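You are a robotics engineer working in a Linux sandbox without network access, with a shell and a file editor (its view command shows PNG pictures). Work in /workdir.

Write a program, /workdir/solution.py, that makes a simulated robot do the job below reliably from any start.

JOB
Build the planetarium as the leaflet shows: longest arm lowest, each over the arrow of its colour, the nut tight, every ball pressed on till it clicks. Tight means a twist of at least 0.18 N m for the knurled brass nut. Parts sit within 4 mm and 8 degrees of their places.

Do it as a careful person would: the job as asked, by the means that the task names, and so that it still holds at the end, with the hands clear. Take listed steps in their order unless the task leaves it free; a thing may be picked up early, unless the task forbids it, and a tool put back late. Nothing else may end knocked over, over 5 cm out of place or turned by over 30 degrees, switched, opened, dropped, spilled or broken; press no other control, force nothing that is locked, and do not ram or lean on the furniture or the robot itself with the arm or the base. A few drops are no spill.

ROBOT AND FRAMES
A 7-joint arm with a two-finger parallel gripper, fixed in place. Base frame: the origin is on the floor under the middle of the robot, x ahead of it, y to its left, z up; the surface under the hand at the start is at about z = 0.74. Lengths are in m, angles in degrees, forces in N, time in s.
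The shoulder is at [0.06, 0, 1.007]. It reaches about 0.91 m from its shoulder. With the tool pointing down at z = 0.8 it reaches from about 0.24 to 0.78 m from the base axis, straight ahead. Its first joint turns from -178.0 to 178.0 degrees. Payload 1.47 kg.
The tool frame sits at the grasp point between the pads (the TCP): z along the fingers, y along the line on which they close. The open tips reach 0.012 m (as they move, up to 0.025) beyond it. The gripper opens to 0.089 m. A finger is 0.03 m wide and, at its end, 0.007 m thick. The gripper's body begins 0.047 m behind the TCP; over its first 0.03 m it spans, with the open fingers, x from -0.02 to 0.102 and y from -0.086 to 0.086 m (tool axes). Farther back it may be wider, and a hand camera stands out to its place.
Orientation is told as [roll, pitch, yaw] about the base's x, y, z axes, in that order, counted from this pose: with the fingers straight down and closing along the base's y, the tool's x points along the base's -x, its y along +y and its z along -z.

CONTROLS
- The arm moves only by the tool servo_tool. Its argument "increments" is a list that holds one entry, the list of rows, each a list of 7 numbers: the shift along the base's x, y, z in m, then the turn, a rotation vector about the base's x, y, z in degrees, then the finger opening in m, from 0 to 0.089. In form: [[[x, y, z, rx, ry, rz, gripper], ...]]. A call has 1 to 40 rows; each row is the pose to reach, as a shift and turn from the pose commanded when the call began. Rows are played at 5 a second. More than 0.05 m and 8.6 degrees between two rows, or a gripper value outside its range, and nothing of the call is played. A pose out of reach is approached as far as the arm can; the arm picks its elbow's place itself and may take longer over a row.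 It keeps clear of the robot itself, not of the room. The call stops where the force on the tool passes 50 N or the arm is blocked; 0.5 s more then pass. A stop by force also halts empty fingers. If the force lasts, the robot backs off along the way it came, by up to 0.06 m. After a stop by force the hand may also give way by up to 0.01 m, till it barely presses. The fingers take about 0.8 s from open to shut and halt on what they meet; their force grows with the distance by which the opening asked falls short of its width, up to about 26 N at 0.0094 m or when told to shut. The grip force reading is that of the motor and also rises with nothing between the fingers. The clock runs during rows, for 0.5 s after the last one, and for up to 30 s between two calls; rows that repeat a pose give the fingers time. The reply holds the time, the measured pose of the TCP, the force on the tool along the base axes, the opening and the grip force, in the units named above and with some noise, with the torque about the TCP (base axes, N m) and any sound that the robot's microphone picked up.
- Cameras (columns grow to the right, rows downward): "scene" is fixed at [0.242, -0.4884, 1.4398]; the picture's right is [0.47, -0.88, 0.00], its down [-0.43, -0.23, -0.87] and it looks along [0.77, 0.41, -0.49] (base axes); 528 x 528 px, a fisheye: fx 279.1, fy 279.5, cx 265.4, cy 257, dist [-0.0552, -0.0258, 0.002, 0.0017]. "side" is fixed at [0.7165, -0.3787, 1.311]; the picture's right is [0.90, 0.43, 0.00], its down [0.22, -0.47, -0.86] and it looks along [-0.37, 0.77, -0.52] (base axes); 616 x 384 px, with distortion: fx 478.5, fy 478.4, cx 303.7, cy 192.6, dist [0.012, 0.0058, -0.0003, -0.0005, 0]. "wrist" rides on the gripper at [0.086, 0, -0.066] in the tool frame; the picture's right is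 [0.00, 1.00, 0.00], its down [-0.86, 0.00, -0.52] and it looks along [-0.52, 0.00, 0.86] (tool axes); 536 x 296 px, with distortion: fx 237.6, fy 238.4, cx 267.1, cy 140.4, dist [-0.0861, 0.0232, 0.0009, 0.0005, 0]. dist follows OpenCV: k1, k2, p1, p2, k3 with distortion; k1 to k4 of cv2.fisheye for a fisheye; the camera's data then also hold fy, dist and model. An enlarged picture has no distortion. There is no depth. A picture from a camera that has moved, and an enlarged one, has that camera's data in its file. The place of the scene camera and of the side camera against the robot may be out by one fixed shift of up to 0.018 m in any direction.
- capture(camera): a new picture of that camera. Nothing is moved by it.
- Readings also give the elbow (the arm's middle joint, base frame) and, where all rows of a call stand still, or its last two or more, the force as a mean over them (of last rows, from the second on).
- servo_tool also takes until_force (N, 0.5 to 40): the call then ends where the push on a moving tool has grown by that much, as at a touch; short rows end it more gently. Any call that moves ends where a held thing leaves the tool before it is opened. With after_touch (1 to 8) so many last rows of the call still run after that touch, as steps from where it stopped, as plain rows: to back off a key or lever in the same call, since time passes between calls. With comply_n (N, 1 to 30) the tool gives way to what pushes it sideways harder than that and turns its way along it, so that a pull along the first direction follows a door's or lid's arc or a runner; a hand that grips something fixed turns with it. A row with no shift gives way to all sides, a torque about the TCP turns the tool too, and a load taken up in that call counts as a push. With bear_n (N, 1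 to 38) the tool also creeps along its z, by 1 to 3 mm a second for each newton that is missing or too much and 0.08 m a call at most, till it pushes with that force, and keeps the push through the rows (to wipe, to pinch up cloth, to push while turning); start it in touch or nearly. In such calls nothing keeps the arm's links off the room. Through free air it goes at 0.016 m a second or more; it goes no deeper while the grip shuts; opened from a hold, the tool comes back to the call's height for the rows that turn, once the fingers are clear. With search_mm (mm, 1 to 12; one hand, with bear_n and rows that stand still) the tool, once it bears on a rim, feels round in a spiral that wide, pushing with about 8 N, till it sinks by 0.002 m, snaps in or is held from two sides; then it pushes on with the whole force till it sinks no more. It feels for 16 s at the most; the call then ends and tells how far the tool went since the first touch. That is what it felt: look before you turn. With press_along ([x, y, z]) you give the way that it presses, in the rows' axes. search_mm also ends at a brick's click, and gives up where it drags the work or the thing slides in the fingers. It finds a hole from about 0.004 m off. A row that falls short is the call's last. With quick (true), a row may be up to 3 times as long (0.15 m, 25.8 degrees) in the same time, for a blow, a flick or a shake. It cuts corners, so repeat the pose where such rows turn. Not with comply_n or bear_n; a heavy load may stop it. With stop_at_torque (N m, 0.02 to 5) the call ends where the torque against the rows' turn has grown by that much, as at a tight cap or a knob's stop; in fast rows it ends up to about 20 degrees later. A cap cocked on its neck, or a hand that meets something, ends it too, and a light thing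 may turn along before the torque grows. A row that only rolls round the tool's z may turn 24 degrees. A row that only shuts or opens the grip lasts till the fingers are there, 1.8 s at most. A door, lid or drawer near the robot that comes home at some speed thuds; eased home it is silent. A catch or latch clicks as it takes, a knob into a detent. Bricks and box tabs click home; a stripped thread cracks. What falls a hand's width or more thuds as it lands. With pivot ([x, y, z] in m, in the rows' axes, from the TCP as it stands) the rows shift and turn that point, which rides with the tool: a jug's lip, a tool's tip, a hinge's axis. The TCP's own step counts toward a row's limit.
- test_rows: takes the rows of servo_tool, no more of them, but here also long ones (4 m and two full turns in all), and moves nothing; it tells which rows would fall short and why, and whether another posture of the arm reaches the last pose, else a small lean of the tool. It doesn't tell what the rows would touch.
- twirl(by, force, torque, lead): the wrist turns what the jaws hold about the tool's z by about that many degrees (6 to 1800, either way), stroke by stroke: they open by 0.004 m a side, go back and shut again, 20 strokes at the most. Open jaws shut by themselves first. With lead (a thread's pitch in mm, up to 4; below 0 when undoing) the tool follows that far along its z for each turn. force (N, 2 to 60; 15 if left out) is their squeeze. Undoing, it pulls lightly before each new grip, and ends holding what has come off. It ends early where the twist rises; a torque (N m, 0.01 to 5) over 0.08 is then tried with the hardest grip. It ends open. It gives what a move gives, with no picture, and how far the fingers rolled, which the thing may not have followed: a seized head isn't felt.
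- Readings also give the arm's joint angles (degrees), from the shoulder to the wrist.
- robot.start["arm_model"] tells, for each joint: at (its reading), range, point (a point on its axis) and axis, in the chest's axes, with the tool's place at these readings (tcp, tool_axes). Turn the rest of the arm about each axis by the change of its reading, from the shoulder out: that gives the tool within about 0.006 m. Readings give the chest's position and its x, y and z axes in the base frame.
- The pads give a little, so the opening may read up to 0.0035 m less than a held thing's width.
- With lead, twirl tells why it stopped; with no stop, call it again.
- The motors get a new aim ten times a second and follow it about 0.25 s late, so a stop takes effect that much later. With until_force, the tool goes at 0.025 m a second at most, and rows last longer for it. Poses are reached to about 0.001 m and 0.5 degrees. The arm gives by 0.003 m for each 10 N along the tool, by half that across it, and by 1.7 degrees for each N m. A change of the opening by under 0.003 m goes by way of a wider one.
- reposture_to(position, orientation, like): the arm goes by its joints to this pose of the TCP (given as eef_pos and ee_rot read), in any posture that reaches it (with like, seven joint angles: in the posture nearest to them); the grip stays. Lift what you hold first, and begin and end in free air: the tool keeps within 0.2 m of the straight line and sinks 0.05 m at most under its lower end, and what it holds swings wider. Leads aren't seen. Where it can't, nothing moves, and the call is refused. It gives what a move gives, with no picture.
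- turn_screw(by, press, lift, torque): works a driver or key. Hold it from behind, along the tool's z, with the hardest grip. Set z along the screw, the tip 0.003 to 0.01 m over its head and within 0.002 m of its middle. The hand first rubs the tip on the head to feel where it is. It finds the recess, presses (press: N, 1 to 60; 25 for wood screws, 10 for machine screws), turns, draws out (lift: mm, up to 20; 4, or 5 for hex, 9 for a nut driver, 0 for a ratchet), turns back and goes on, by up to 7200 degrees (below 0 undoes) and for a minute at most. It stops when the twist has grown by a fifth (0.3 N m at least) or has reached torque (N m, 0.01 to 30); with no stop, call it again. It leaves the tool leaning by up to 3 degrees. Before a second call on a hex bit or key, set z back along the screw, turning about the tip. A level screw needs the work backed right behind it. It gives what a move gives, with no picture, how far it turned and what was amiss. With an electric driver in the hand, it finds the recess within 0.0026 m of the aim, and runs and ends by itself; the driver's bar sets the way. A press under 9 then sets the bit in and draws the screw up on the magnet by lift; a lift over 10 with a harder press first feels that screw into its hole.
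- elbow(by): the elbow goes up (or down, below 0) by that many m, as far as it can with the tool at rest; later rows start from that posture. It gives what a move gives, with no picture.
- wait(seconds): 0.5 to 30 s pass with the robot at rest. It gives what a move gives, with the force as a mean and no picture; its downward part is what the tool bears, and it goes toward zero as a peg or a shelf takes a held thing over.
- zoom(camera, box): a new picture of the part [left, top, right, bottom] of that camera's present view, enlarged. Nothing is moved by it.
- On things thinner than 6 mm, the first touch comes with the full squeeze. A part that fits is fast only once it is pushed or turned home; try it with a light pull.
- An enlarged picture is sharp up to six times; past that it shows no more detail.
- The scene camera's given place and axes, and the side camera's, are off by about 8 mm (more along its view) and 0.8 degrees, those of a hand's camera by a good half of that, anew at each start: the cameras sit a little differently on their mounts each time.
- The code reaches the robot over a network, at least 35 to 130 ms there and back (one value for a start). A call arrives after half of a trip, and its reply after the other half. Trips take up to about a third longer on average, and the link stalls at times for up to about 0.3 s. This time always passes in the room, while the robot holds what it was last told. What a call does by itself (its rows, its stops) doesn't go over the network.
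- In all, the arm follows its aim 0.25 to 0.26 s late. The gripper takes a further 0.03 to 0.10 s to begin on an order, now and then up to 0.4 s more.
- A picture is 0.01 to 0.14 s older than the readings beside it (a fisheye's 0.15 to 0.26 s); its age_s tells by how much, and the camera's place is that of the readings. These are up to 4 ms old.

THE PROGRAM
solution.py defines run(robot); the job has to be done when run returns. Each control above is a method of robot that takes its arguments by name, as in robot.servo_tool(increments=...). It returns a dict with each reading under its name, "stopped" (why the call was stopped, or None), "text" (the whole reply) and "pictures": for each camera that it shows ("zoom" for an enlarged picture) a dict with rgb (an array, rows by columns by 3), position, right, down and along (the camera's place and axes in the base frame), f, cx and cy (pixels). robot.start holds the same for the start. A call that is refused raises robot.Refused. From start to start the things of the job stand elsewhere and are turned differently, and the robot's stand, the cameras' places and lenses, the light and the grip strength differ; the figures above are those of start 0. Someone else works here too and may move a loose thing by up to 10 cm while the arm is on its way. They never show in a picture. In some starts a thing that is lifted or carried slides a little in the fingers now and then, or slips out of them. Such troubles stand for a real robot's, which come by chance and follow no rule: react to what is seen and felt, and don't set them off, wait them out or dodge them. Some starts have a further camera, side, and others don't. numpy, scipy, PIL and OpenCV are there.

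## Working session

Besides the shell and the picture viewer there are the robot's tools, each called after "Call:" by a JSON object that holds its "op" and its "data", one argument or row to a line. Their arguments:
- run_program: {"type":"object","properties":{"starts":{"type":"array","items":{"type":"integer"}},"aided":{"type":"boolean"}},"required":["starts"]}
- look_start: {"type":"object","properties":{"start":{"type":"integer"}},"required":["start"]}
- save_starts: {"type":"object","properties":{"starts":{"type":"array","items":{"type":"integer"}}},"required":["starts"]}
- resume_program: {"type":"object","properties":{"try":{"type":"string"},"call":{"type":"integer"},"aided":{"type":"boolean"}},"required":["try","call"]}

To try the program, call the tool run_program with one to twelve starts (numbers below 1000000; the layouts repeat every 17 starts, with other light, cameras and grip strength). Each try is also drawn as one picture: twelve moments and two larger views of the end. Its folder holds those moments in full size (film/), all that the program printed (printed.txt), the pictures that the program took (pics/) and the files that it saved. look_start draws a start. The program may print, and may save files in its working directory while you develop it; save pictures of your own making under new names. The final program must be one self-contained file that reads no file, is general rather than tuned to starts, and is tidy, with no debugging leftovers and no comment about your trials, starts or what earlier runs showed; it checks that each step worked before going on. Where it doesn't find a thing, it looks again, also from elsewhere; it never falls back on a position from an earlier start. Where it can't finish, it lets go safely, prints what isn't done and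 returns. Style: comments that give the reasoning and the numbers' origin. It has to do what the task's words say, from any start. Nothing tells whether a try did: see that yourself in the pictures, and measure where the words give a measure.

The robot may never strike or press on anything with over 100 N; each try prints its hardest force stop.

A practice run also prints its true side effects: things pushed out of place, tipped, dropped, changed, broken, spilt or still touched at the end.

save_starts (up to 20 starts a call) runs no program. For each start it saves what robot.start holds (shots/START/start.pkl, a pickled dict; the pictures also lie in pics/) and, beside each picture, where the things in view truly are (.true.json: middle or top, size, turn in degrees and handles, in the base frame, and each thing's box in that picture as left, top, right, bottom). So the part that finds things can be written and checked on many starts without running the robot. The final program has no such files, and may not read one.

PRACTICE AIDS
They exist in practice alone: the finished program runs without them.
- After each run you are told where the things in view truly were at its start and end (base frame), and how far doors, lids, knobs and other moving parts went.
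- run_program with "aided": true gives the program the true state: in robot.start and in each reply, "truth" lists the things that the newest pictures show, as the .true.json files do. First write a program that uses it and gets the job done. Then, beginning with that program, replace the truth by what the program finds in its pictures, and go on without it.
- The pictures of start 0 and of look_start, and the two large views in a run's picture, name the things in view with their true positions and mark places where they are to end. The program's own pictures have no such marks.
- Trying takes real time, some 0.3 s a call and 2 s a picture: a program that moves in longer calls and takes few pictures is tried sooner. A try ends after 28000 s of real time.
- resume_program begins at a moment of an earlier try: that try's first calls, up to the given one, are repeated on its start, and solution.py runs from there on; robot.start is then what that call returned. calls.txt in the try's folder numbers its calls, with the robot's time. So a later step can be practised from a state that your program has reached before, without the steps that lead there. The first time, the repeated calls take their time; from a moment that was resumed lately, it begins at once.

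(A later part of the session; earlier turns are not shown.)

```bash
cd /workdir; cat src/50_survey.py
```

```text
# ------------------------------------------------------------------ finding things

def spot_chart(view, table, hiding=()):
    """A rough pose of the chart in a view, or None: eight bright spots in a ring,
    whose colours come in the arrows' order."""
    scale, height = 3., table + CHART
    corner = view.on_plane(np.array([view.width / 2, view.height / 2]), height)[:2] - 600
    clear = view.depths(hiding) > 1e3
    rgb = view.plan(cv2.blur(view.rgb, (2, 2)), corner, (400, 400), scale, height)
    known = view.plan(clear.astype(np.float32), corner, (400, 400), scale, height)
    light = np.log(rgb.max(-1) + np.float32(10))
    offsets = grid(90, scale)
    ring = (np.abs(norm(offsets) - 66) < 7).astype(np.float32)
    ring /= ring.sum()
    wave = ring * np.exp(8j * np.radians(bearing(offsets)))
    wave -= ring * wave.sum()
    eightfold = cv2.filter2D(light, -1, wave.real) + 1j * cv2.filter2D(light, -1, wave.imag)
    score = (np.abs(eightfold) * (cv2.filter2D(known, -1, ring) > 0.7)).astype(np.float32)
    wanted = np.array([ARROW_HUE[colour] for colour in ARROWS])
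    for column, row in peaks(score, 15, 4):
        yaw = np.angle(eightfold[row, column], deg=True) / 8
        spots = (column, row) + 66 / scale * heading(yaw + 45 * np.arange(8))[:, :2]
        hues = tone(sample(rgb, spots))[:, :2]
        shown = np.nonzero(sample(known, spots) > 0.5)[0]
        if score[row, column] < 0.08 or len(shown) < 6:
            continue
        agreement = [np.corrcoef(*((h - h.mean(0)).ravel() for h in (hues[shown], wanted[shown - k])))[0, 1] for k in range(8)]
        if max(agreement) > 0.9:
            return pose(rot((yaw + 45 * np.argmax(agreement)) * Z), (*(corner + scale * np.array([column, row])), table))
    return None


class Scene:
    """The robot and what it knows of the table."""

    def __init__(self, robot):
        self.hand = Hand(robot)
        self.camera = Camera(self.hand)
        self.chart = Chart()
        self.room = Room(self.hand, self.chart)
        self.post = Post(self.chart)
        self.arms = {colour: Arm(colour) for colour in ARMS}
        self.balls = {colour: Ball(colour) for colour in RADIUS}
        self.nut, self.ring = Nut(), Ring()
        self.parts = [*self.arms.values(), self.nut, *self.balls.values(), self.ring]      # in the leaflet's order
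        self.cloths, self.bumps = Heap(1), Heap(0)      # bumps are what the fingers have met unforeseen
        self.room.things = {thing.name: thing for thing in [self.chart, self.post] + self.parts}
        self.room.things.update(cloths=self.cloths, bumps=self.bumps)

    def azimuth(self, point):
        return bearing(point - self.hand.chain.shoulder)

    def overhead(self, azimuth, out=520, height=420):
        """A pose high over the table with the camera turned sideways, so that the picture's
        width spans the arm's reach and its upper half, clear of the fingers, looks straight down."""
        spot = self.hand.chain.shoulder * (1, 1, 0) + out * heading(azimuth) + self.room.table * Z
        side = 90 if self.hand.joints[6] > 0 else -90
        return self.camera.viewpoint(spot, height, azimuth + side, 16, up=15)

    def find_chart(self):
        """Look for the base from high up, first where it was last seen."""
        first = self.azimuth((self.hand.pose if self.chart.pose is None else self.chart.pose)[:3, 3])
        held = [part for part in self.parts if part.grip is not None]
        for turn in (None, 0, 12, -12, 25, 50, 75, -25, -50, -75, 100, -100):
            if turn is None or self.room.travel(self.overhead(first + turn)):
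                T = spot_chart(self.camera.take(), self.room.table, held)
                if T is not None:
                    return self.move_model(T)
        raise Trouble("the star chart was not found")

    def move_model(self, T):
        """The base is found at a new pose; what is built on it has gone along."""
        for part in self.parts:
            if part.seated:
                part.pose = T @ inverse(self.chart.pose) @ part.pose
        self.chart.pose = T

    def calibrate(self):
        """Measure how the camera really sits on the hand, along with the chart's pose.
        The views differ in side, slant, distance and the chart's place in the picture,
        so that no error of the one can pass for an error of the other."""
        chart, camera = self.chart, self.camera
        camera.mount = MOUNT
        stations = [(25, -25, 300, 6, -10), (40, -8, 400, 15, 25), (60, -28, 380, 3, 22),
                    (80, 25, 300, 14, -24), (90, -20, 300, 6, -20), (100, 40, 380, 14, 25),
                    (120, 8, 270, 10, 15), (145, 25, 380, 15, -25), (165, 42, 330, 14, 15)]
        middle, side, views = apply(chart.pose, CHART * Z), np.sign(self.hand.joints[6] + 1e-3), []
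        for turn, lean, distance, up, right in stations:
            yaw = self.azimuth(middle) + side * turn
            if any(self.room.travel(camera.viewpoint(middle, distance, yaw, k * lean, up, side * right), rest=3)
                   for k in (1, 0.6)):
                views.append(camera.frame(apply(chart.pose, circle(85, CHART)), 15))
        rough = [spot_chart(view, self.room.table) for view in views]
        if sum(T is not None for T in rough) < 5:
            return False
        start = [T for T in rough if T is not None][-1]
        start[:3, 3] = np.median([T[:3, 3] for T in rough if T is not None], 0)
        chart.pose = start
        for slack in (10, 3):
            T, mount = chart.pose, camera.mount
            x, share = match_edges(chart, views, lambda x, view: inverse(view.tool @ nudged(mount, x[6:])) @ nudged(T, x),
                                   (20, 20, 20, 0.01, 0.01, 5, 8, 8, 8, 2, 2, 2), slack, [self.post])
            chart.pose, camera.mount = nudged(T, x), nudged(mount, x[6:])
        log("calibrated", share, chart.pose[:3, 3], bearing(chart.pose[:3, 0]), (camera.mount - MOUNT)[:3, 3])
        if share < 0.9:     # someone may have moved the base meanwhile
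            return False
        self.room.table = chart.pose[2, 3]
        self.balance(views)
        return True

    def sweep(self, azimuths, **where):
        """Pictures of the table, two side by side from each station."""
        now = self.azimuth(self.hand.pose[:3, 3])
        views = []
        for azimuth in sorted(azimuths, reverse=bool(now > np.mean(azimuths))):
            if self.room.travel(self.overhead(azimuth, **where), OPEN):
                views += [self.camera.take(np.array(box) * np.tile(self.camera.size, 2))
                          for box in ((0, 0, 0.54, 0.54), (0.46, 0, 1, 0.54))]
        return views

    def balance(self, views):
        """Gains that bring the arrows to their listed hues."""
        spots = apply(self.chart.pose, [heading(45. * k) * 66 + circle(3, CHART, n=8) for k in range(8)])
        seen = np.array([np.median(sample(view.rgb, view.pixels(spots)), 1) for view in views]) + 4
        wanted = np.array([shares(ARROW_HUE[colour]) for colour in ARROWS])
        ratios = np.log(wanted / seen).reshape(-1, 3)
        self.camera.balance = np.exp(np.median(ratios - ratios.mean(1, keepdims=True), 0))

    def rebalance(self, plan):
        """The light on the chart may differ a little from that on the table, so the trays have the last word."""
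        for tray in self.room.trays:
            seen = np.median(plan.tones[plan.region(apply(tray.pose, 0.8 * tray.marks[0])) & plan.known], 0)
            log("slate", seen, "wood", plan.wood)
            self.camera.balance = self.camera.balance * (shares(SLATE) / shares(seen)) ** (1 / len(self.room.trays))

    def map_fixtures(self, plan):
        """Enter the trays with their pegs, the leaflet and the cloths."""
        room, tones, views = self.room, plan.tones, plan.views
        wood = likeness(tones, plan.wood, 1.2) > 0.4
        light = tones[..., 2] - np.median(tones[..., 2][wood & plan.known])
        slate = (likeness(tones, SLATE, 1.2) > 0.45) & (light > -10) & (light < 1) & (tones[..., 1] > 27.8)
        paper = (tones[..., 0] < 40.5) & (light > -1.5) & ~slate
        pegs = [(x, y) for x in (-102, -34, 34, 102) for y in (-70, 0, 70)]
        for tray in (Tray("peg tray", 230, pegs), Tray("plain tray", 270, [])):
            T, agreement = plan.rectangle(slate, wood, tray.half)
            log(tray.name, agreement)
            if agreement > 0.55:
                tray.pose, share = fit(tray, shifted(T, room.table * Z), views, (8, 8, 0.01, 0.01, 0.01, 3), 8)
                log(tray.pose[:3, 3], bearing(tray.pose[:3, 0]), share)
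                room.things[tray.name] = tray
                room.trays.append(tray)
                slate &= ~plan.region(apply(tray.pose, tray.marks[0]))
        leaflet = Leaflet()
        T, agreement = plan.rectangle(paper, wood & ~paper, np.array([212, 55]), open_side=True)
        log("leaflet", agreement)
        if agreement > 0.5:
            T = shifted(T, room.table * Z - 55 * T[:3, 1])
            leaflet.pose, share = fit(leaflet, T, views, (10, 10, 0.01, 0.01, 0.01, 3), 14, axes=T[:3, :3])
            log(leaflet.pose[:3, 3], bearing(leaflet.pose[:3, 0]), rotvec(T[:3, :3].T @ leaflet.pose[:3, :3]), share)
            room.things[leaflet.name] = leaflet
        # Any other large coloured patch is taken for a heap of cloth, up to 50 mm high.
        coloured = (norm(tones[..., :2] - plan.wood) > 9.5) & (norm(tones[..., :2] - SLATE) > 7)
        for outline in plan.patches(coloured, 14, 50, 8000):
            depth = cv2.distanceTransform(plan.region(outline).astype(np.uint8), cv2.DIST_L2, 3)[::10, ::10] * plan.scale
            rows, columns = np.nonzero(depth > 8)
            radii = np.minimum(depth[rows, columns], 25)
            middles = plan.places(10 * np.column_stack([columns, rows]), room.table) + radii[:, None] * Z
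            self.cloths.enter(np.column_stack([middles, radii]))

    def merge(self, views):
        """A map of what the views show of the table, within the arm's reach."""
        shoulder = self.hand.chain.shoulder
        middles = [self.azimuth(view.eye[:3, 3]) for view in views]
        sector = np.vstack([shoulder + r * heading(np.linspace(min(middles) - 20, max(middles) + 20, 30))
                            for r in (150, 950)])
        tall = [thing for thing in self.room.things.values() if thing.seated or isinstance(thing, Leaflet)]
        return Map(views, self.room.table + 11, sector.min(0), sector.max(0), tall)

    def whole_table(self):
        """The parts lie within 65 degrees of the base, as seen from the shoulder."""
        return self.azimuth(self.chart.pose[:3, 3]) + np.arange(-70, 71, 14)

    def map_table(self):
        views = self.sweep(self.whole_table())
        plan = self.merge(views)
        self.map_fixtures(plan)
        self.rebalance(plan)
        plan = self.merge(views)
        self.locate(self.parts, plan)
        # A part can be set down for a new grip on bare wood or well inside a tray. The floor
        # has the wood's hue too, so only what lies between things on the table counts.
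        standing = [thing.spheres()[:, :2] for thing in self.room.things.values()
                    if thing.pose is not None and (thing not in self.parts or thing.merit > 0.5)]
        standing += [apply(tray.pose, tray.marks[0])[:, :2] for tray in self.room.trays]
        level = plan.region(cv2.convexHull(np.vstack(standing).astype(np.float32))[:, 0])
        level &= (likeness(plan.tones, plan.wood, 1.5) > 0.3) & plan.known
        level = cv2.blur(level.astype(np.float32), (50, 50)) > 0.8
        for tray in self.room.trays:
            level &= ~plan.region(apply(tray.pose, tray.marks[0] * (*(1 + 35 / tray.half), 1)))
            level |= plan.region(apply(tray.pose, tray.marks[0] * (*(1 - 40 / tray.half), 1)))
        self.spots = plan.places(14 * np.argwhere(level[::14, ::14])[:, ::-1])
        self.spots[:, 2] = self.room.ground(self.spots)
        self.room.fog = 0
        keep(self, views)

    def lying(self, part, place, yaw=0.):
        """The pose of a part that rests at a place."""
        lift = part.radius + 1.5 if isinstance(part, Ball) else 10 * (isinstance(part, Ring) and not part.tumbled)
        return pose(rot(yaw * Z), (*place[:2], self.room.ground(place) + lift))

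    def candidates(self, part, plan, ground, allowed):
        """(merit, pose) for the places in a map where the part's edges can be fitted."""
        found = []
        for score, place in plan.discs(part, ground, allowed, 4):
            yaw, beam = plan.beam(part, place) if isinstance(part, Arm) else (0, 1)
            views = plan.witnesses(place)[:2]
            if beam < 0.3 or not views or any(merit > 1.15 * score ** 0.4 for merit, _ in found):
                continue
            # What stands higher than the map's plane is drawn shifted in it.
            height = self.lying(part, place)[2, 3] + part.top[1]
            place = views[0].on_plane(views[0].pixels(np.array([*place[:2], plan.height])), height)
            T = snap(part, self.lying(part, place, yaw), views[0], 0.4 * part.top[0] + 4)
            T, share = fit(part, T, views, (4, 4, 1.5, 0.3, 0.3, 4 * isinstance(part, Arm) + 0.1), 2)
            log("   cand", part.name, T[:3, 3], share, score, beam)
            found.append((share * score ** 0.4, T))
        return found

    def locate(self, parts, plan, thresholds=(0.5, 0.2)):
        """Give each of the parts its best place in the map, no place twice, and its other
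        places as leads. Returns the parts that found no place; they keep their poses."""
        ground = likeness(plan.tones, plan.wood, 1.3) > 0.35
        for tray in self.room.trays:
            ground |= plan.region(apply(tray.pose, tray.marks[0] * (1.03, 1.03, 1)))
        allowed = cv2.blur((ground & plan.known).astype(np.float32), (50, 50)) > 0.25
        allowed &= cv2.erode(plan.known.astype(np.uint8), np.ones((7, 7), np.uint8)) > 0
        pegs = np.vstack([np.empty((0, 4))] + [tray.spheres() for tray in self.room.trays])
        for thing in self.room.things.values():
            if thing.pose is not None and thing.merit > 0.4 and not (thing in parts or thing in self.room.trays):
                allowed &= ~plan.footprint(thing.spheres()[thing.spheres()[:, 2] < self.room.table + 30], 1)
        # The second round looks again for those whose likeliest places were all other things.
        parts = list(parts)
        for least in thresholds:
            found = []
            for part in parts:
                part.oriented = True        # most balls stand upright
                barred = part.ruled_out if isinstance(part, Ring) else np.vstack([part.ruled_out, pegs])
                found += [(merit, part, T) for merit, T in
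                          self.candidates(part, plan, ground, allowed & ~plan.footprint(barred, 0)) if merit > 0.2]
            # A small part's outline may fit some piece of a large one, so size counts too.
            for merit, part, T in sorted(found, key=lambda e: -50 * e[0] - e[1].length - e[1].top[0]):
                if not sample(allowed.astype(np.uint8), plan.pixels(T[:3, 3]), cv2.INTER_NEAREST):
                    continue
                if part not in parts:
                    part.leads.append(T)
                    log("lead", part.name, merit, T[:3, 3])
                elif merit > least:
                    part.pose, part.merit, part.leads = T, merit, []
                    parts.remove(part)
                    log("found", part.name, T[:3, 3], bearing(T[:3, 0]), merit)
                    if merit > 0.4:
                        allowed &= ~plan.footprint(part.spheres(), 3)
        return parts
```

```bash
cd /workdir; cat src/55_look.py
```

```text
class Lookout(Scene):
    """Close looks at single things."""

    def others(self, part):
        return [thing for thing in self.room.things.values()
                if thing is not part and (thing.pose is not None or thing.grip is not None)]

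    def loose(self):
        return [part for part in self.parts if not part.seated and part.grip is None]

    def picture(self, part, margin=8):
        """An enlarged picture of a part, wherever it is."""
        T = part.pose if part.grip is None else self.hand.pose @ part.grip
        standing = isinstance(part, Arm) and part.grip is None and tilt_of(T) < 20
        points = part.beads[part.beads[:, 2] < 20] if standing else part.beads
        if part.grip is not None and isinstance(part, Arm):
            points = points[norm(apply(part.grip, points[:, :3])) < 60]
        return self.camera.frame(apply(T, points[:, :3]), margin + points[:, 3].max())

    def hidden(self, tools, targets, size, skip):
        """For each tool pose, how much of a target of that size is hidden: 0 if none, 1 at its middle."""
        spheres = self.room.spheres(skip)
        spheres = spheres[spheres[:, 2] + spheres[:, 3] > min(targets[0][2] + 5, 1000)]
        free = []
        for T, target in zip(tools, targets):
            sight = apply(T, self.camera.mount[:3, 3]) - target
            along = np.clip((spheres[:, :3] - target) @ sight / (sight @ sight), 0.1, 1)
            free.append((norm(spheres[:, :3] - target - along[:, None] * sight) - spheres[:, 3]).min())
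        return np.maximum(0, 1 - np.array(free) / size)

    def vantage(self, target, size, views, skip=()):
        """Go to the best of the views (cost, distance, yaw, lean, up) of a thing of that size.
        The more of it is hidden, the worse the view. The yaw taken, or None."""
        hand, room = self.hand, self.room
        poses = np.array([self.camera.viewpoint(target, *view[1:]) for view in views])
        joints, ok = hand.chain.solve(poses)
        costs = np.array([view[0] for view in views]) + hand.chain.strain(joints) / 2
        costs += np.abs(joints - hand.joints).max(1) / 100
        costs += 5 * self.hidden(poses, [target] * len(poses), size, skip)
        tries = 0
        for i in np.argsort(costs):
            if ok[i] and room.clearance(poses[i], OPEN, load=room.load)[0] >= 25 and room.arm_clearance(joints[i])[0] >= 15:
                if room.travel(poses[i], OPEN):
                    return views[i][2]
                tries += 1
                if tries == 4:
                    break
        return None

    def look_down_on(self, place, size, skip=(), distance=330):
        """From 330 mm, a picture holds all that lies within a shove (100 mm) of the place."""
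        views = [(abs(lean - 12) / 20 + extra / 60, distance + extra, yaw, lean, up) for yaw in np.arange(0, 360, 20)
                 for lean, up in ((12, 10), (24, 6), (-4, 10), (-20, 10)) for extra in (0, 60)]
        if self.vantage(place, size, views, skip) is None:
            return None
        return self.camera.frame(place + circle(125), 0)

    def look_aslant(self, part, distance=210):
        """Go to a close view of a part, from another side than the present one."""
        now = bearing(-self.hand.pose[:3, 0])
        views = [(max(0, 100 - abs(wrap(yaw - now))) / 15 + extra / 80 + abs(lean + 8) / 30, distance + extra, yaw, lean, 0)
                 for yaw in np.arange(0, 360, 20) for lean in (-8, 10, -22) for extra in (0, 70, 140)]
        self.vantage(part.spheres()[:, :3].mean(0), part.top[0], views, [part.name, "post"])

    def confirm(self, part, views, reach=0., least=0.5):
        """Refine the pose of a loose part that is within reach of it; False if its edges are not there."""
        T = snap(part, part.pose, views[-1], reach) if reach else part.pose
        sigma = 3, 3, 2 if isinstance(part, (Ball, Ring)) else 0.7, 0.2, 0.2, 2 * isinstance(part, Arm) + 0.01
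        T, share = fit(part, T, views, sigma, 2.5, self.others(part))
        log("confirm", part.name, share, T[:3, 3], T[:3, 3] - part.pose[:3, 3], rotvec(T[:3, :3] @ part.pose[:3, :3].T))
        if share > least:
            part.pose, part.merit = T, 1.
        return share > least

    def review(self, view):
        """Check the loose parts that should show in a view. Seek in it those that don't, and the doubtful ones."""
        if view.inside(view.pixels(self.chart.pose[:3, 3])):
            self.measure_chart(view)
        gone = [part for part in self.loose() if part.pose is None or part.merit < 0.45 or (
            view.inside(view.pixels(part.pose[:3, 3]), 20)
            and fit(part, part.pose, [view], (3, 3, 2, 0.2, 0.2, 2), 3, self.others(part))[1] < 0.35)]
        log("review", [part.name for part in gone])
        if gone:
            self.locate(gone, self.merge([view]), (0.45,))

    def rummage(self, part, views):
        """(merit, pose) for the ways in which a part may lie in the views, in any attitude, the best first."""
        others, found = self.others(part), []
        part.oriented = False
        guesses = Tint(part, views, [thing for thing in others if thing.merit > 0.4], self.room).guesses(
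            24 if isinstance(part, Nut) else 10)
        for score, T in guesses:
            if score > max(0.05, 0.7 * guesses[0][0]) and not (norm(part.ruled_out[:, :3] - T[:3, 3]) < 5).any():
                seen = [view for view in views if view.inside(view.pixels(apply(T, part.beads[:, :3]))).mean() > 0.5]
                T, share = fit(part, T, seen[-3:], (2, 2, 2, 4, 4, 4), 2.5, others)
                log("   guess", part.name, T[:3, 3], tilt_of(T), "score", score, "share", share)
                found.append((share * score / 0.35, T))
        return sorted(found, key=lambda entry: -entry[0])

    def untangle(self, part, view):
        """Find a part that may lie anyhow in a view, and measure it from two more sides. The views, or None."""
        views = [view]
        while True:
            merit, T = (self.rummage(part, views) + [(0, None)])[0]
            log("untangle", part.name, len(views), merit)
            if merit < 0.2 + 0.07 * len(views):
                return None
            # A ball's stub is sought later, and a nut that is nearly upright is quite so.
            level = isinstance(part, Ball) or isinstance(part, Nut) and tilt_of(T) < 10
            part.pose = pose(place=T[:3, 3]) if level else T
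            if len(views) == 3:
                part.merit = 1.
                return views
            self.look_aslant(part, 260)
            views.append(self.camera.frame(part.spheres()[:, :3], 25 + part.top[0] / 2))

    def inspect(self, part):
        """Close views of a part that is at or near its supposed place, or None."""
        last, ball = part.spheres()[:, :3].mean(0), isinstance(part, Ball)
        view = self.look_down_on(last, part.top[0], [part.name])
        if view is None:
            return None
        self.review(view)
        if ball or not part.tumbled:
            if norm(part.spheres()[:, :3].mean(0) - last) > 40:
                self.look_down_on(part.spheres()[:, :3].mean(0), part.top[0], [part.name])
            views = [self.picture(part, 14)]
            if self.orient(part, views) if ball else self.confirm(part, views, 6, 0.65):
                return views
        views = self.untangle(part, view)
        return views if views and (not ball or self.orient(part, views)) else None

    def seek(self, part, views, least):
        """Give a lost part its likeliest place in the views of a sweep, and leads."""
        self.locate([part], self.merge(views), (least,))
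        if part.pose is None or part.merit < 0.6:
            for merit, T in self.rummage(part, views)[:1]:
                if merit > least + 0.1:
                    part.leads = [part.pose] * (part.pose is not None) + list(part.leads)
                    part.pose, part.merit, part.tumbled = T, 0., True

    def find(self, part):
        """Close views of a loose part, wherever it has got to. If it is not where it was,
        it is sought near by, then at its leads, then all over the table from two heights."""
        sweeps = [(None, {})] * (part.pose is not None) + [(self.whole_table(), {})] + [
            (self.whole_table() + 7, dict(out=out, height=330)) for out in (400, 680)]
        while True:
            if part.pose is not None:
                last = part.pose[:3, 3]
                views = self.inspect(part)
                if views:
                    part.ruled_out, part.tumbled = Part.ruled_out, False
                    return views
                part.ruled_out = np.vstack([part.ruled_out, with_radius(part.pose[:3, 3], 5)])
                part.pose = None
            if part.leads and len(sweeps) < 4:
                part.pose, part.merit = part.leads.pop(0), 0.
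            elif sweeps:
                azimuths, where = sweeps.pop(0)
                views = self.sweep(self.azimuth(last) + np.array([-14, 0, 14]) if azimuths is None else azimuths, **where)
                if views:
                    self.seek(part, views, 0.4 if azimuths is None else 0.2)
            else:
                part.ruled_out = Part.ruled_out
                raise Trouble("it was not found")

    def stub(self, ball, views, ways, doubt=0.):
        """The likeliest of the ways for the stub to point, and the evidence for it, less its doubt."""
        T = ball.pose if ball.grip is None else views[0].tool @ ball.grip
        evidence = sum(stub_evidence(ball, view, apply(inverse(view.eye), T[:3, 3]), ways @ view.eye[:3, :3],
                                     self.others(ball)) for view in views) - doubt
        return ways[evidence.argmax()], evidence.max()

    def orient(self, ball, views):
        """Find a ball's centre and its stub, from slanting views that are added to views.
        A ball on its stub stands higher than one that has tipped over, whose stub shows
        from some side; a faint sign of it is followed up from there. False if there is no such ball."""
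        for ball.oriented in (True, False):
            if self.confirm(ball, views, 8):
                break
        else:
            return False
        ball.oriented, yaws, guess = False, [], None
        while not ball.oriented and len(yaws) < 6:
            sides = np.arange(0, 360, 15)
            dull = sum(np.maximum(0, (110 if guess is None else 50) - np.abs(wrap(sides - yaw))) for yaw in yaws) / 15
            dull += 0 * sides if guess is None else np.abs(wrap(sides - bearing(-guess))) / 30
            options = [(cost + extra / 80 + abs(lean + 14) / 40, 190 + extra, yaw, lean, up) for yaw, cost in zip(sides, dull)
                       for lean, up in ((-14, -10), (-30, 6), (-4, -10)) for extra in (0, 70, 150)]
            yaws.append(self.vantage(ball.pose[:3, 3], ball.top[0] + 5, options, [ball.name]))
            if yaws[-1] is None:
                break
            views.append(self.picture(ball, 6))
            ball.pose, share = fit(ball, ball.pose, views, (3, 3, 3, 0.01, 0.01, 0.01), 3, self.others(ball))
            if share < 0.3:
                return False
            way, evidence = self.stub(ball, views, directions(np.degrees(0.6 / ball.depth)))
            centre = ball.pose[:3, 3]
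            spare = centre[2] - self.room.ground(centre) - ball.depth
            log("orient", ball.name, share, "spare", spare, "tilt", angle_between(way, -Z), bearing(way), "evidence", evidence)
            if spare > -1.3 and (evidence < 14 or angle_between(way, -Z) < 15):
                way, ball.oriented = -Z, True
            elif len(yaws) > 1:
                agreed = guess is not None and angle_between(way, guess) < 10
                ball.oriented = evidence > (16 - 2 * len(yaws) if agreed else 14)
            ball.pose, guess = pose(swing(-Z, way), centre), way if evidence > 5 else None
        if not ball.oriented:
            raise Trouble("it was not seen which way its stub points")
        return True

    def chart_picture(self):
        return self.camera.frame(apply(self.chart.pose, circle(80, CHART)), 5)

    def measure_chart(self, view=None):
        """Measure the base from where the hand is; False if it is not seen at or near its place."""
        chart, view = self.chart, view or self.chart_picture()
        for reach in (0, 14):
            T = snap(chart, chart.pose, view, reach) if reach else chart.pose
            T, share = fit(chart, T, [view], (4, 4, 0.1, 0.01, 0.01, 3), 4, self.others(chart))
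            log("chart", share, T[:3, 3], T[:3, 3] - chart.pose[:3, 3], rotvec(T[:3, :3] @ chart.pose[:3, :3].T))
            if share > 0.7:
                self.move_model(T)
                return True
        return False

    def watch_model(self):
        """Measure the base from above, and seek it if someone has moved it."""
        for attempt in range(3):
            if attempt:
                self.find_chart()
            model = [name for name, thing in self.room.things.items() if thing.seated or thing is self.post]
            self.look_down_on(apply(self.chart.pose, CHART * Z), 60, model, 360)
            if self.measure_chart():
                return
        raise Trouble("the base could not be measured")

    def measure_model(self, part):
        """Measure where the seat for a part is now; False if it is not seen. The base slides
        easily, and the square hole's play lets an arm point up to 2 degrees off its arrow."""
        wide = self.chart_picture()
        seen = self.measure_chart(wide)
        if isinstance(part, Ball):
            carrier = self.carrier(part)
            # The close view tells where the pin is across the line of sight; the beam tells how far off it is.
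            close = self.camera.frame(apply(carrier.pose, carrier.pins[part.colour] - 8 * Z), 20)
            sigma = (0.3, 0.3, 0.5, 0.3, 0.3, np.degrees(1.3 / carrier.length) if isinstance(carrier, Arm) else 0.01)
            T, share = fit(carrier, carrier.pose, [wide, close], sigma, 5, self.others(carrier), carrier.pose[:3, :3])
            log("arm", carrier.name, share, (inverse(carrier.pose) @ T)[:3, 3], rotvec(carrier.pose[:3, :3].T @ T[:3, :3]), "pin", apply(T, carrier.pins[part.colour]) - apply(carrier.pose, carrier.pins[part.colour]))
            if share > 0.6:
                carrier.pose, seen = T, True
        return seen

    def carrier(self, ball):
        return self.nut if ball.colour == "sun" else self.arms["green" if ball.colour == "moon" else ball.colour]

    def measure_grip(self, part):
        """Measure how the part sits in the fingers; False if it is not seen there. One picture
        tells little of the distance, so this relies on the part sliding only downward."""
        view, grip = self.picture(part), part.grip
        down = -view.tool[2, :3]
        axes = np.column_stack([unit(np.cross(Y, down)), Y, down])
        sigma = (0.2, 0.5, 2, 0.5, 0.7, 1.5 * isinstance(part, Arm) + 0.01)
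        best = 0
        # An arm may have turned as it slid. A ball may have pivoted, so it is also tried without its stub.
        for turn, part.oriented, slid in product(either_way(5, 10) if isinstance(part, Arm) else [0],
                                                 (True, False)[:1 + isinstance(part, Ball)], (0, 4, -3, 8)):
            if best < (0.6 if turn else 0.85):
                G, share = fit_in_hand(part, nudged(grip, np.array([0, 0, slid, 0, 0, turn]), axes), view, sigma, 3, axes)
                if share > best + (0.15 if part.oriented else 0.25):
                    part.grip, best = G, share
        if isinstance(part, Ball):
            before = -(view.tool @ part.grip)[:3, 2]
            ways = directions(np.degrees(0.25 / part.depth), before, 30)
            way, evidence = self.stub(part, [view], ways, angle_between(ways, before) / 2)
            log("stub in hand", angle_between(way, before), evidence)
            if evidence > 6:
                part.grip[:3, :3] = swing(-part.grip[:3, 2], way @ view.tool[:3, :3]) @ part.grip[:3, :3]
            part.oriented = True
        G = part.grip
        log("grip", part.name, best, G[:3, 3], (G[:3, 3] - grip[:3, 3]) @ axes, rotvec(G[:3, :3] @ grip[:3, :3].T), self.hand.gap)
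        # A hub in the fingers' shade shows few edges.
        seen = best > (0.37 if isinstance(part, Arm) else 0.45)
        self.hold(part, G if seen else grip)
        return seen

    def hold(self, part, grip):
        part.pose, part.grip = None, grip
        self.room.load = moved(grip, part.beads)

    def unhold(self, part):
        part.pose, part.grip = self.hand.pose @ part.grip, None
        self.room.load = None
```

```bash
cd /workdir; cat src/70_job.py src/90_run.py
```

```text
# ------------------------------------------------------------------ taking and setting down

class Handler(Planner):

    def go(self, goal, opening=None, rest=2):
        if not self.room.travel(goal, opening, rest):
            raise Trouble("the hand did not get there")

    def lower(self, goal, force, step=5, **options):
        """Down until the goal is reached or the push has grown by force. How many mm are missing."""
        self.hand.line(goal, step, until_force=force, rest=2, **options)
        log("  lower", self.hand.pose[:3, 3] - goal[:3, 3], self.hand.force)
        return self.hand.pose[2, 3] - goal[2, 3]

    def back_off(self, height, opening=None, back=0):
        """Open the fingers, if asked, then go straight up and back along them."""
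        hand = self.hand
        if opening is not None:
            hand.grip(opening)
        top = shifted(hand.aim, height * Z)
        return hand.play(paced(hand.aim, top, 16) + paced(top, shifted(top, -back * top[:3, 2]), 16))

    def holding(self):
        """The pads give by up to 3.5 mm; empty fingers close by 10 mm or more."""
        return -6 < self.hand.gap - self.width < 2.5

    def take(self, part, grasp, views):
        hand = self.hand
        before = part.pose
        self.go(shifted(grasp.tool, grasp.rise * Z), grasp.opening)
        part.tumbled = True         # should this fail, it is measured anew from all sides
        close = self.picture(part)
        if not (self.confirm(part, [close], 4) and self.confirm(part, views + [close])):
            raise Trouble("it is no longer there")
        tool = part.pose @ inverse(before) @ grasp.tool if isinstance(part, Arm) else shifted(grasp.tool, (part.pose - before)[:3, 3])
        tool[:3, :3] = swing(tool[:3, 2], grasp.tool[:3, 2]) @ tool[:3, :3]
        over = shifted(tool, min(grasp.rise, 22) * Z)
        hand.line(over, 12, rest=2)
        hand.settle(over, 0.8)
        if self.lower(tool, 5) > 3:
            # Whatever it was, the next grip keeps off it.
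            tips = corners(-9, 9, -hand.gap / 2 - 4, hand.gap / 2 + 4, *[finger_reach(hand.gap) + 3] * 2)
            self.bumps.enter(with_radius(apply(hand.pose, tips), 7))
            hand.line(over, 12)
            raise Trouble("the fingers met something on the way down")
        hand.settle(tool, 0.5, 3)
        log("  at grasp", hand.pose[:3, 3] - tool[:3, 3], hand.force)
        hand.grip(max(grasp.width - 12, 0))
        log("  shut", hand.gap, hand.force)
        self.width = grasp.width
        if not self.holding():
            self.back_off(grasp.rise, grasp.opening)
            raise Trouble("the fingers did not close on it")
        grip = inverse(hand.pose) @ part.pose
        # The fingers have drawn it to their middle.
        grip[1, 3] = (inverse(tool) @ part.pose)[1, 3]
        self.hold(part, grip)
        self.bumps.clear()
        # No part weighs more than 1 N. One that pulls back is fast on something, which must stay down.
        low, top = hand.aim, shifted(hand.aim, grasp.rise * Z)
        if not hand.play(paced(low, shifted(low, 6 * Z), 2) + paced(shifted(low, 6 * Z), top, 6), until_force=5):
            if self.holding() and hand.pose[2, 3] < top[2, 3] - 3:
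                self.lower(low, 8, step=2)
                self.unhold(part)
                self.back_off(grasp.rise, grasp.opening)
        if part.grip is None or not self.holding():
            raise Trouble("it did not come up")

    def set_down(self, part):
        hand = self.hand
        self.measure_grip(part)
        T, opening = self.parking(part, self.width)
        if T is None:
            raise Trouble("there is no place to set it down")
        tool = T @ inverse(part.grip)
        self.go(shifted(tool, 30 * Z))
        hand.line(shifted(tool, 5 * Z), 12)
        self.lower(shifted(tool, -3 * Z), 2.5, step=1)
        self.unhold(part)
        part.tumbled = tilt_of(T) > 1
        self.back_off(42, opening)

    def held(self):
        return next((part for part in self.parts if part.grip is not None), None)

    def recover(self, trouble, subject):
        """Report a trouble. If the fingers have lost their part, it will be sought where it has fallen."""
        print(f"{subject.name}: {trouble}")
        log("TROUBLE", subject.name, trouble)
        self.hand.wait(1)
        part = self.held()
        if part and not self.holding():
            self.unhold(part)
            place = part.pose[:3, 3]
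            if norm((place - self.seat(part)[:3, 3])[:2]) < 4:      # it may have dropped into its place
                self.back_off(30, self.width + 8)
                if not isinstance(part, (Ball, Nut)) and self.check(part):
                    return
            part.tumbled = True
            part.pose, part.merit = self.lying(part, place, bearing(part.pose[:3, 0])), 0.

    def move_aside(self, part):
        """Put a part in a freer place; False if it can't be gripped."""
        views = self.find(part)
        grasp = self.any_grip(part, self.picks(part))
        if grasp is not None:
            self.take(part, grasp, views)
            self.set_down(part)
        return grasp is not None

    def make_room(self, part):
        """Forget what the fingers have met, or else move the nearest neighbour that can be moved."""
        if len(self.bumps.beads):
            return self.bumps.clear()
        gaps = {other: norm(other.spheres()[:, None, :3] - part.spheres()[:, :3]).min()
                for other in self.loose() if other is not part and other.pose is not None}
        return any(self.move_aside(other) for other in sorted(gaps, key=gaps.get) if gaps[other] < 90)

    def fetch(self, part):
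        """Take the part in a grip that can seat it, by way of other grips if need be."""
        for regrips in range(5):
            views = self.find(part)
            picks = self.picks(part)
            # An arm that has toppled is stood up first, as it is measured best when it lies flat.
            cost, grasp = self.plan(part, [] if isinstance(part, Arm) and tilt_of(part.pose) > 8 else picks)
            direct = grasp is not None and cost < picks[0].cost + (12 if isinstance(part, Arm) else 8) + 3 * regrips
            if not direct:
                grasp = self.any_grip(part, picks)
            if grasp is None:
                self.make_room(part)
                raise Trouble("there is no room for the fingers round it")
            log("plan", part.name, direct, cost, grasp.cost, grasp.width, grasp.opening, grasp.rise, (inverse(grasp.tool) @ part.pose)[:3, 3], "lean", np.degrees(np.arcsin(grasp.tool[2, 0])))
            self.take(part, grasp, views)
            if direct:
                return
            self.set_down(part)
        raise Trouble("no grip was found that could seat it")


# ------------------------------------------------------------------ the job

class Job(Handler):

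    def survey(self):
        for _ in range(3):
            self.find_chart()
            if self.calibrate():
                self.map_table()
                return self.watch_model()
        raise Trouble("the camera could not be measured on the star chart")

    def present(self, part):
        """Bring the held part just over its seat, measuring both on the way.
        Returns the tool pose that seats it, and the opening that will let it go."""
        hand, rise = self.hand, self.rise(part) + 4
        for _ in range(3):
            cost, seat, opening = self.placings(part, part.grip, self.width)
            if not np.isfinite(cost):
                self.set_down(part)
                raise Trouble("it can't be seated in this grip")
            planned, before = seat @ inverse(part.grip), self.seat(part)
            hover = approach(planned, rise, 24)[-1]
            self.go(hover, rest=3)
            if not self.measure_grip(part):
                raise Trouble("it is not seen in the hand")
            if not self.measure_model(part):
                self.watch_model()
                # If it is where it was, it was only hidden from here.
                if apart(self.seat(part), before)[0] > 2:
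                    continue
                self.go(hover, rest=3)
            now = self.seat(part)
            tool = (now if isinstance(part, Arm) else pose(seat[:3, :3], now[:3, 3])) @ inverse(part.grip)
            distance, angle = apart(tool, planned)
            # The way down was checked for the planned pose only.
            if distance < 7 and angle < (3 if isinstance(part, Nut) else 8):
                hand.line(shifted(tool, rise * Z), 8, rest=2)
                hand.settle(shifted(tool, rise * Z), 0.35)
                log("  over seat", hand.pose[:3, 3] - tool[:3, 3], apart(hand.pose, tool)[1])
                return tool, opening
        raise Trouble("it does not keep still in the hand")

    def withdraw(self, part, tool):
        """Lift a part that did not go home off its post or pin again, yielding sideways."""
        top = shifted(self.hand.aim, (tool[2, 3] + self.rise(part) + 6 - self.hand.aim[2, 3]) * Z)
        self.hand.line(top, 5, comply_n=2, until_force=12)

    def leave(self, part, opening):
        """Let go of a part on its seat, draw back and see that it stayed there."""
        self.unhold(part)
        self.back_off(self.rise(part) + 4, opening, 24)
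        if not self.check(part):
            raise Trouble("it did not stay in its place")

    def check(self, part):
        """Whether the part is seen in its place: well within the 4 mm and 8 degrees allowed."""
        self.measure_chart()
        seat = self.seat(part)
        part.pose, part.oriented = seat, True
        for attempt in range(3):
            if attempt:
                self.look_aslant(part)
            sigma = (0.4, 0.4, 2, 1, 1, 2) if isinstance(part, Arm) else (1, 1, 2, 3, 3, 0.01)
            T, share = fit(part, seat, [self.picture(part)], sigma, 2.5, self.others(part), seat[:3, :3])
            distance, angle = apart(T, seat)
            log("check", part.name, share, (inverse(seat) @ T)[:3, 3], rotvec(seat[:3, :3].T @ T[:3, :3]))
            if share > (0.35 if attempt else 0.5) and distance < 3 and angle < 6:
                # An arm may sag in its play till the nut levels it, so only its turn is kept.
                turn = bearing((inverse(seat) @ T)[:3, 0]) * isinstance(part, Arm)
                part.pose, part.seated = seat @ pose(rot(turn * Z)), True
                return True
        return False

    def rub(self, part, radius, twist):
        """Circle a part that has caught on a rim, in a widening spiral and with a push of only
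        3 N, which doesn't drag the base along, until it sinks where the hole is."""
        hand = self.hand
        T = hand.aim @ part.grip
        for steps in np.arange(1, 37).reshape(4, 9):
            sunk = (T - hand.aim @ part.grip)[2, 3]
            if sunk > 2.5:
                break
            places = T[:3, 3] + radius * (steps[:, None] / 36) ** 0.6 * heading(50. * steps) - sunk * Z
            turns = rot(twist * (np.sin(1.9 * steps) * np.minimum(1, steps / 12))[:, None] * Z) @ T[:3, :3]
            hand.play([pose(R, place) @ inverse(part.grip) for R, place in zip(turns, places)],
                      rest=0, bear_n=3, press_along=[0, 0, -1])
            log("  rubbed", (self.hand.pose @ part.grip - T)[:3, 3], self.hand.force)

    def thread(self, arm):
        """The hole has 0.2 mm of play a side, so the hand lets the post guide it. An arm caught on
        the post's shoulder is 8 mm or more too high; one that is nearer has slid in the fingers."""
        hand = self.hand
        tool, opening = self.present(arm)
        for attempt in range(3):
            if attempt:
                self.rub(arm, 1.5, 2.5)
                hand.line(pose(tool[:3, :3], hand.aim[:3, 3]))
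            missing = self.lower(shifted(hand.aim, (tool[2, 3] - 4 - hand.aim[2, 3]) * Z), 6, comply_n=1.5) - 4
            if not self.holding():
                raise Trouble("it slipped out of the fingers")
            if missing < 6:
                return self.leave(arm, opening)
        self.withdraw(arm, tool)
        raise Trouble("it stuck on the post")

    def screw(self, nut):
        """Set the nut on the stud and turn it till the twist is half as much again as is asked for.
        The stud stands 8.5 mm over the arms and takes some six turns; a call makes up to three."""
        hand = self.hand
        tool, _ = self.present(nut)
        if not 5 < self.lower(shifted(tool, 4 * Z), 3, step=1.5) + 4 < 10.5:
            self.withdraw(nut, tool)
            raise Trouble("it did not meet the stud")
        hold = (hand.pose - hand.pose @ nut.grip)[2, 3]
        self.unhold(nut)
        for _ in range(8):
            hand.twirl(by=1080, lead=1.25, torque=0.27)
            tight, turn = "torque" in hand.stopped, swing(hand.pose[:3, 2], -Z) @ hand.pose[:3, :3]
            height = self.gauge(nut, hand.pose[2, 3] - hold - 0.5)
            if tight and height < 1.5:
                self.back_off(40)
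                nut.pose, nut.seated = self.seat(nut), True
                return
            tool = pose(turn, nut.pose[:3, 3] + hold * Z)
            if apart(hand.pose, tool)[0] > 15:
                self.go(shifted(tool, 40 * Z), 44)
            hand.line(tool, 5)
            if tight:       # it binds before it is down: ease it
                hand.twirl(by=-150, lead=-1.25)
        self.back_off(40, 44)
        raise Trouble("it did not screw down")

    def gauge(self, nut, guess):
        """How far over its seat the nut stands on the stud, as seen from here or else from other sides."""
        for attempt in range(3):
            if attempt == 1:
                self.back_off(40, 44)
            if attempt:
                self.look_aslant(nut)
            self.measure_chart()
            seat = self.seat(nut)
            T = shifted(seat, np.clip(guess - seat[2, 3], 0, 9) * Z)
            nut.pose, share = fit(nut, T, [self.picture(nut, 20)], (0.3, 0.3, 3, 0.1, 0.1, 0.01), 3, self.others(nut))
            log("twirled", self.hand.gap, "guess", guess - seat[2, 3], "nut", nut.pose[2, 3] - seat[2, 3], share)
            if share > 0.5:
                return nut.pose[2, 3] - seat[2, 3]
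        raise Trouble("it is not seen on the stud")

    def press(self, ball):
        """A ball snaps on at some 3 N. Rows of 1 mm keep the push from overshooting much.
        One that stops over half the pin's length (6 mm) short has missed the hole."""
        hand = self.hand
        tool, opening = self.present(ball)
        hand.heard = ""
        missing = self.lower(shifted(tool, -7 * Z), 8, step=1) - 7
        if not hand.heard_snap() and missing > 3 and self.holding():
            self.rub(ball, 2, 0)
        if not hand.heard_snap() and hand.pose[2, 3] - tool[2, 3] < 3:
            self.lower(shifted(hand.aim, -9 * Z), 14, step=1, comply_n=1)
        if not hand.heard_snap():
            self.withdraw(ball, tool)
            raise Trouble("it did not click")
        self.leave(ball, opening)

    def lay(self, ring):
        """The planet's round top centres the ring, which has 0.5 mm of play a side.
        The push is so light that a graze may end it, so it is made twice if need be."""
        tool, opening = self.present(ring)
        if all(self.lower(shifted(tool, -1.5 * Z), 3, step=2, comply_n=1) > 1.5 + 5 for _ in range(2)):
            self.withdraw(ring, tool)
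            raise Trouble("it did not go over the planet")
        self.leave(ring, opening)

    def fit_on(self, part):
        """Fetch and seat a part. After any trouble, go on from what the fingers and the camera tell."""
        action = {Arm: self.thread, Nut: self.screw, Ball: self.press, Ring: self.lay}[type(part)]
        searches = 0
        for attempt in range(12):
            try:
                if self.held() and (self.held() is not part or attempt % 3 == 0):
                    self.set_down(self.held())
                if part.grip is None:
                    self.fetch(part)
                    checkpoint(self, "held " + part.name)
                action(part)
                checkpoint(self, part.name)
                return
            except (Trouble, self.hand.robot.Refused) as trouble:
                self.recover(trouble, part)
                checkpoint(self, "trouble " + part.name)
                if part.seated:
                    return
                searches += part.pose is None and part.grip is None
                if searches == 2:
                    break
        raise Trouble(f"the {part.name} could not be fitted")

    def empty_hand(self):
        for _ in range(3):
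            part = self.held()
            try:
                if part:
                    self.set_down(part)
            except (Trouble, self.hand.robot.Refused) as trouble:
                self.recover(trouble, part)

    def clear_site(self):
        """Parts that the growing model would fence in are moved aside while there is room."""
        for part in self.parts[1:]:
            if not self.held() and part.pose is not None and self.fenced_in(part):
                try:
                    self.move_aside(part)
                except (Trouble, self.hand.robot.Refused) as trouble:
                    self.recover(trouble, part)
                    self.empty_hand()

    def finish(self):
        for part in self.parts:
            if not part.seated:
                self.fit_on(part)

    def stand_clear(self):
        """Put down whatever is held, and take the hand up and away from the model."""
        self.empty_hand()
        self.room.travel(self.overhead(self.azimuth(self.hand.pose[:3, 3]), height=430))


def run(robot):
    job = Job(robot)
    try:
        job.survey()
        checkpoint(job, "survey")
        job.clear_site()
        checkpoint(job, "cleared")
        job.finish()
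    except (Trouble, robot.Refused) as trouble:
        print(f"Stopped, as {trouble}. Not fitted:", ", ".join(part.name for part in job.parts if not part.seated))
    else:
        print("The planetarium is built.")
    job.stand_clear()
```

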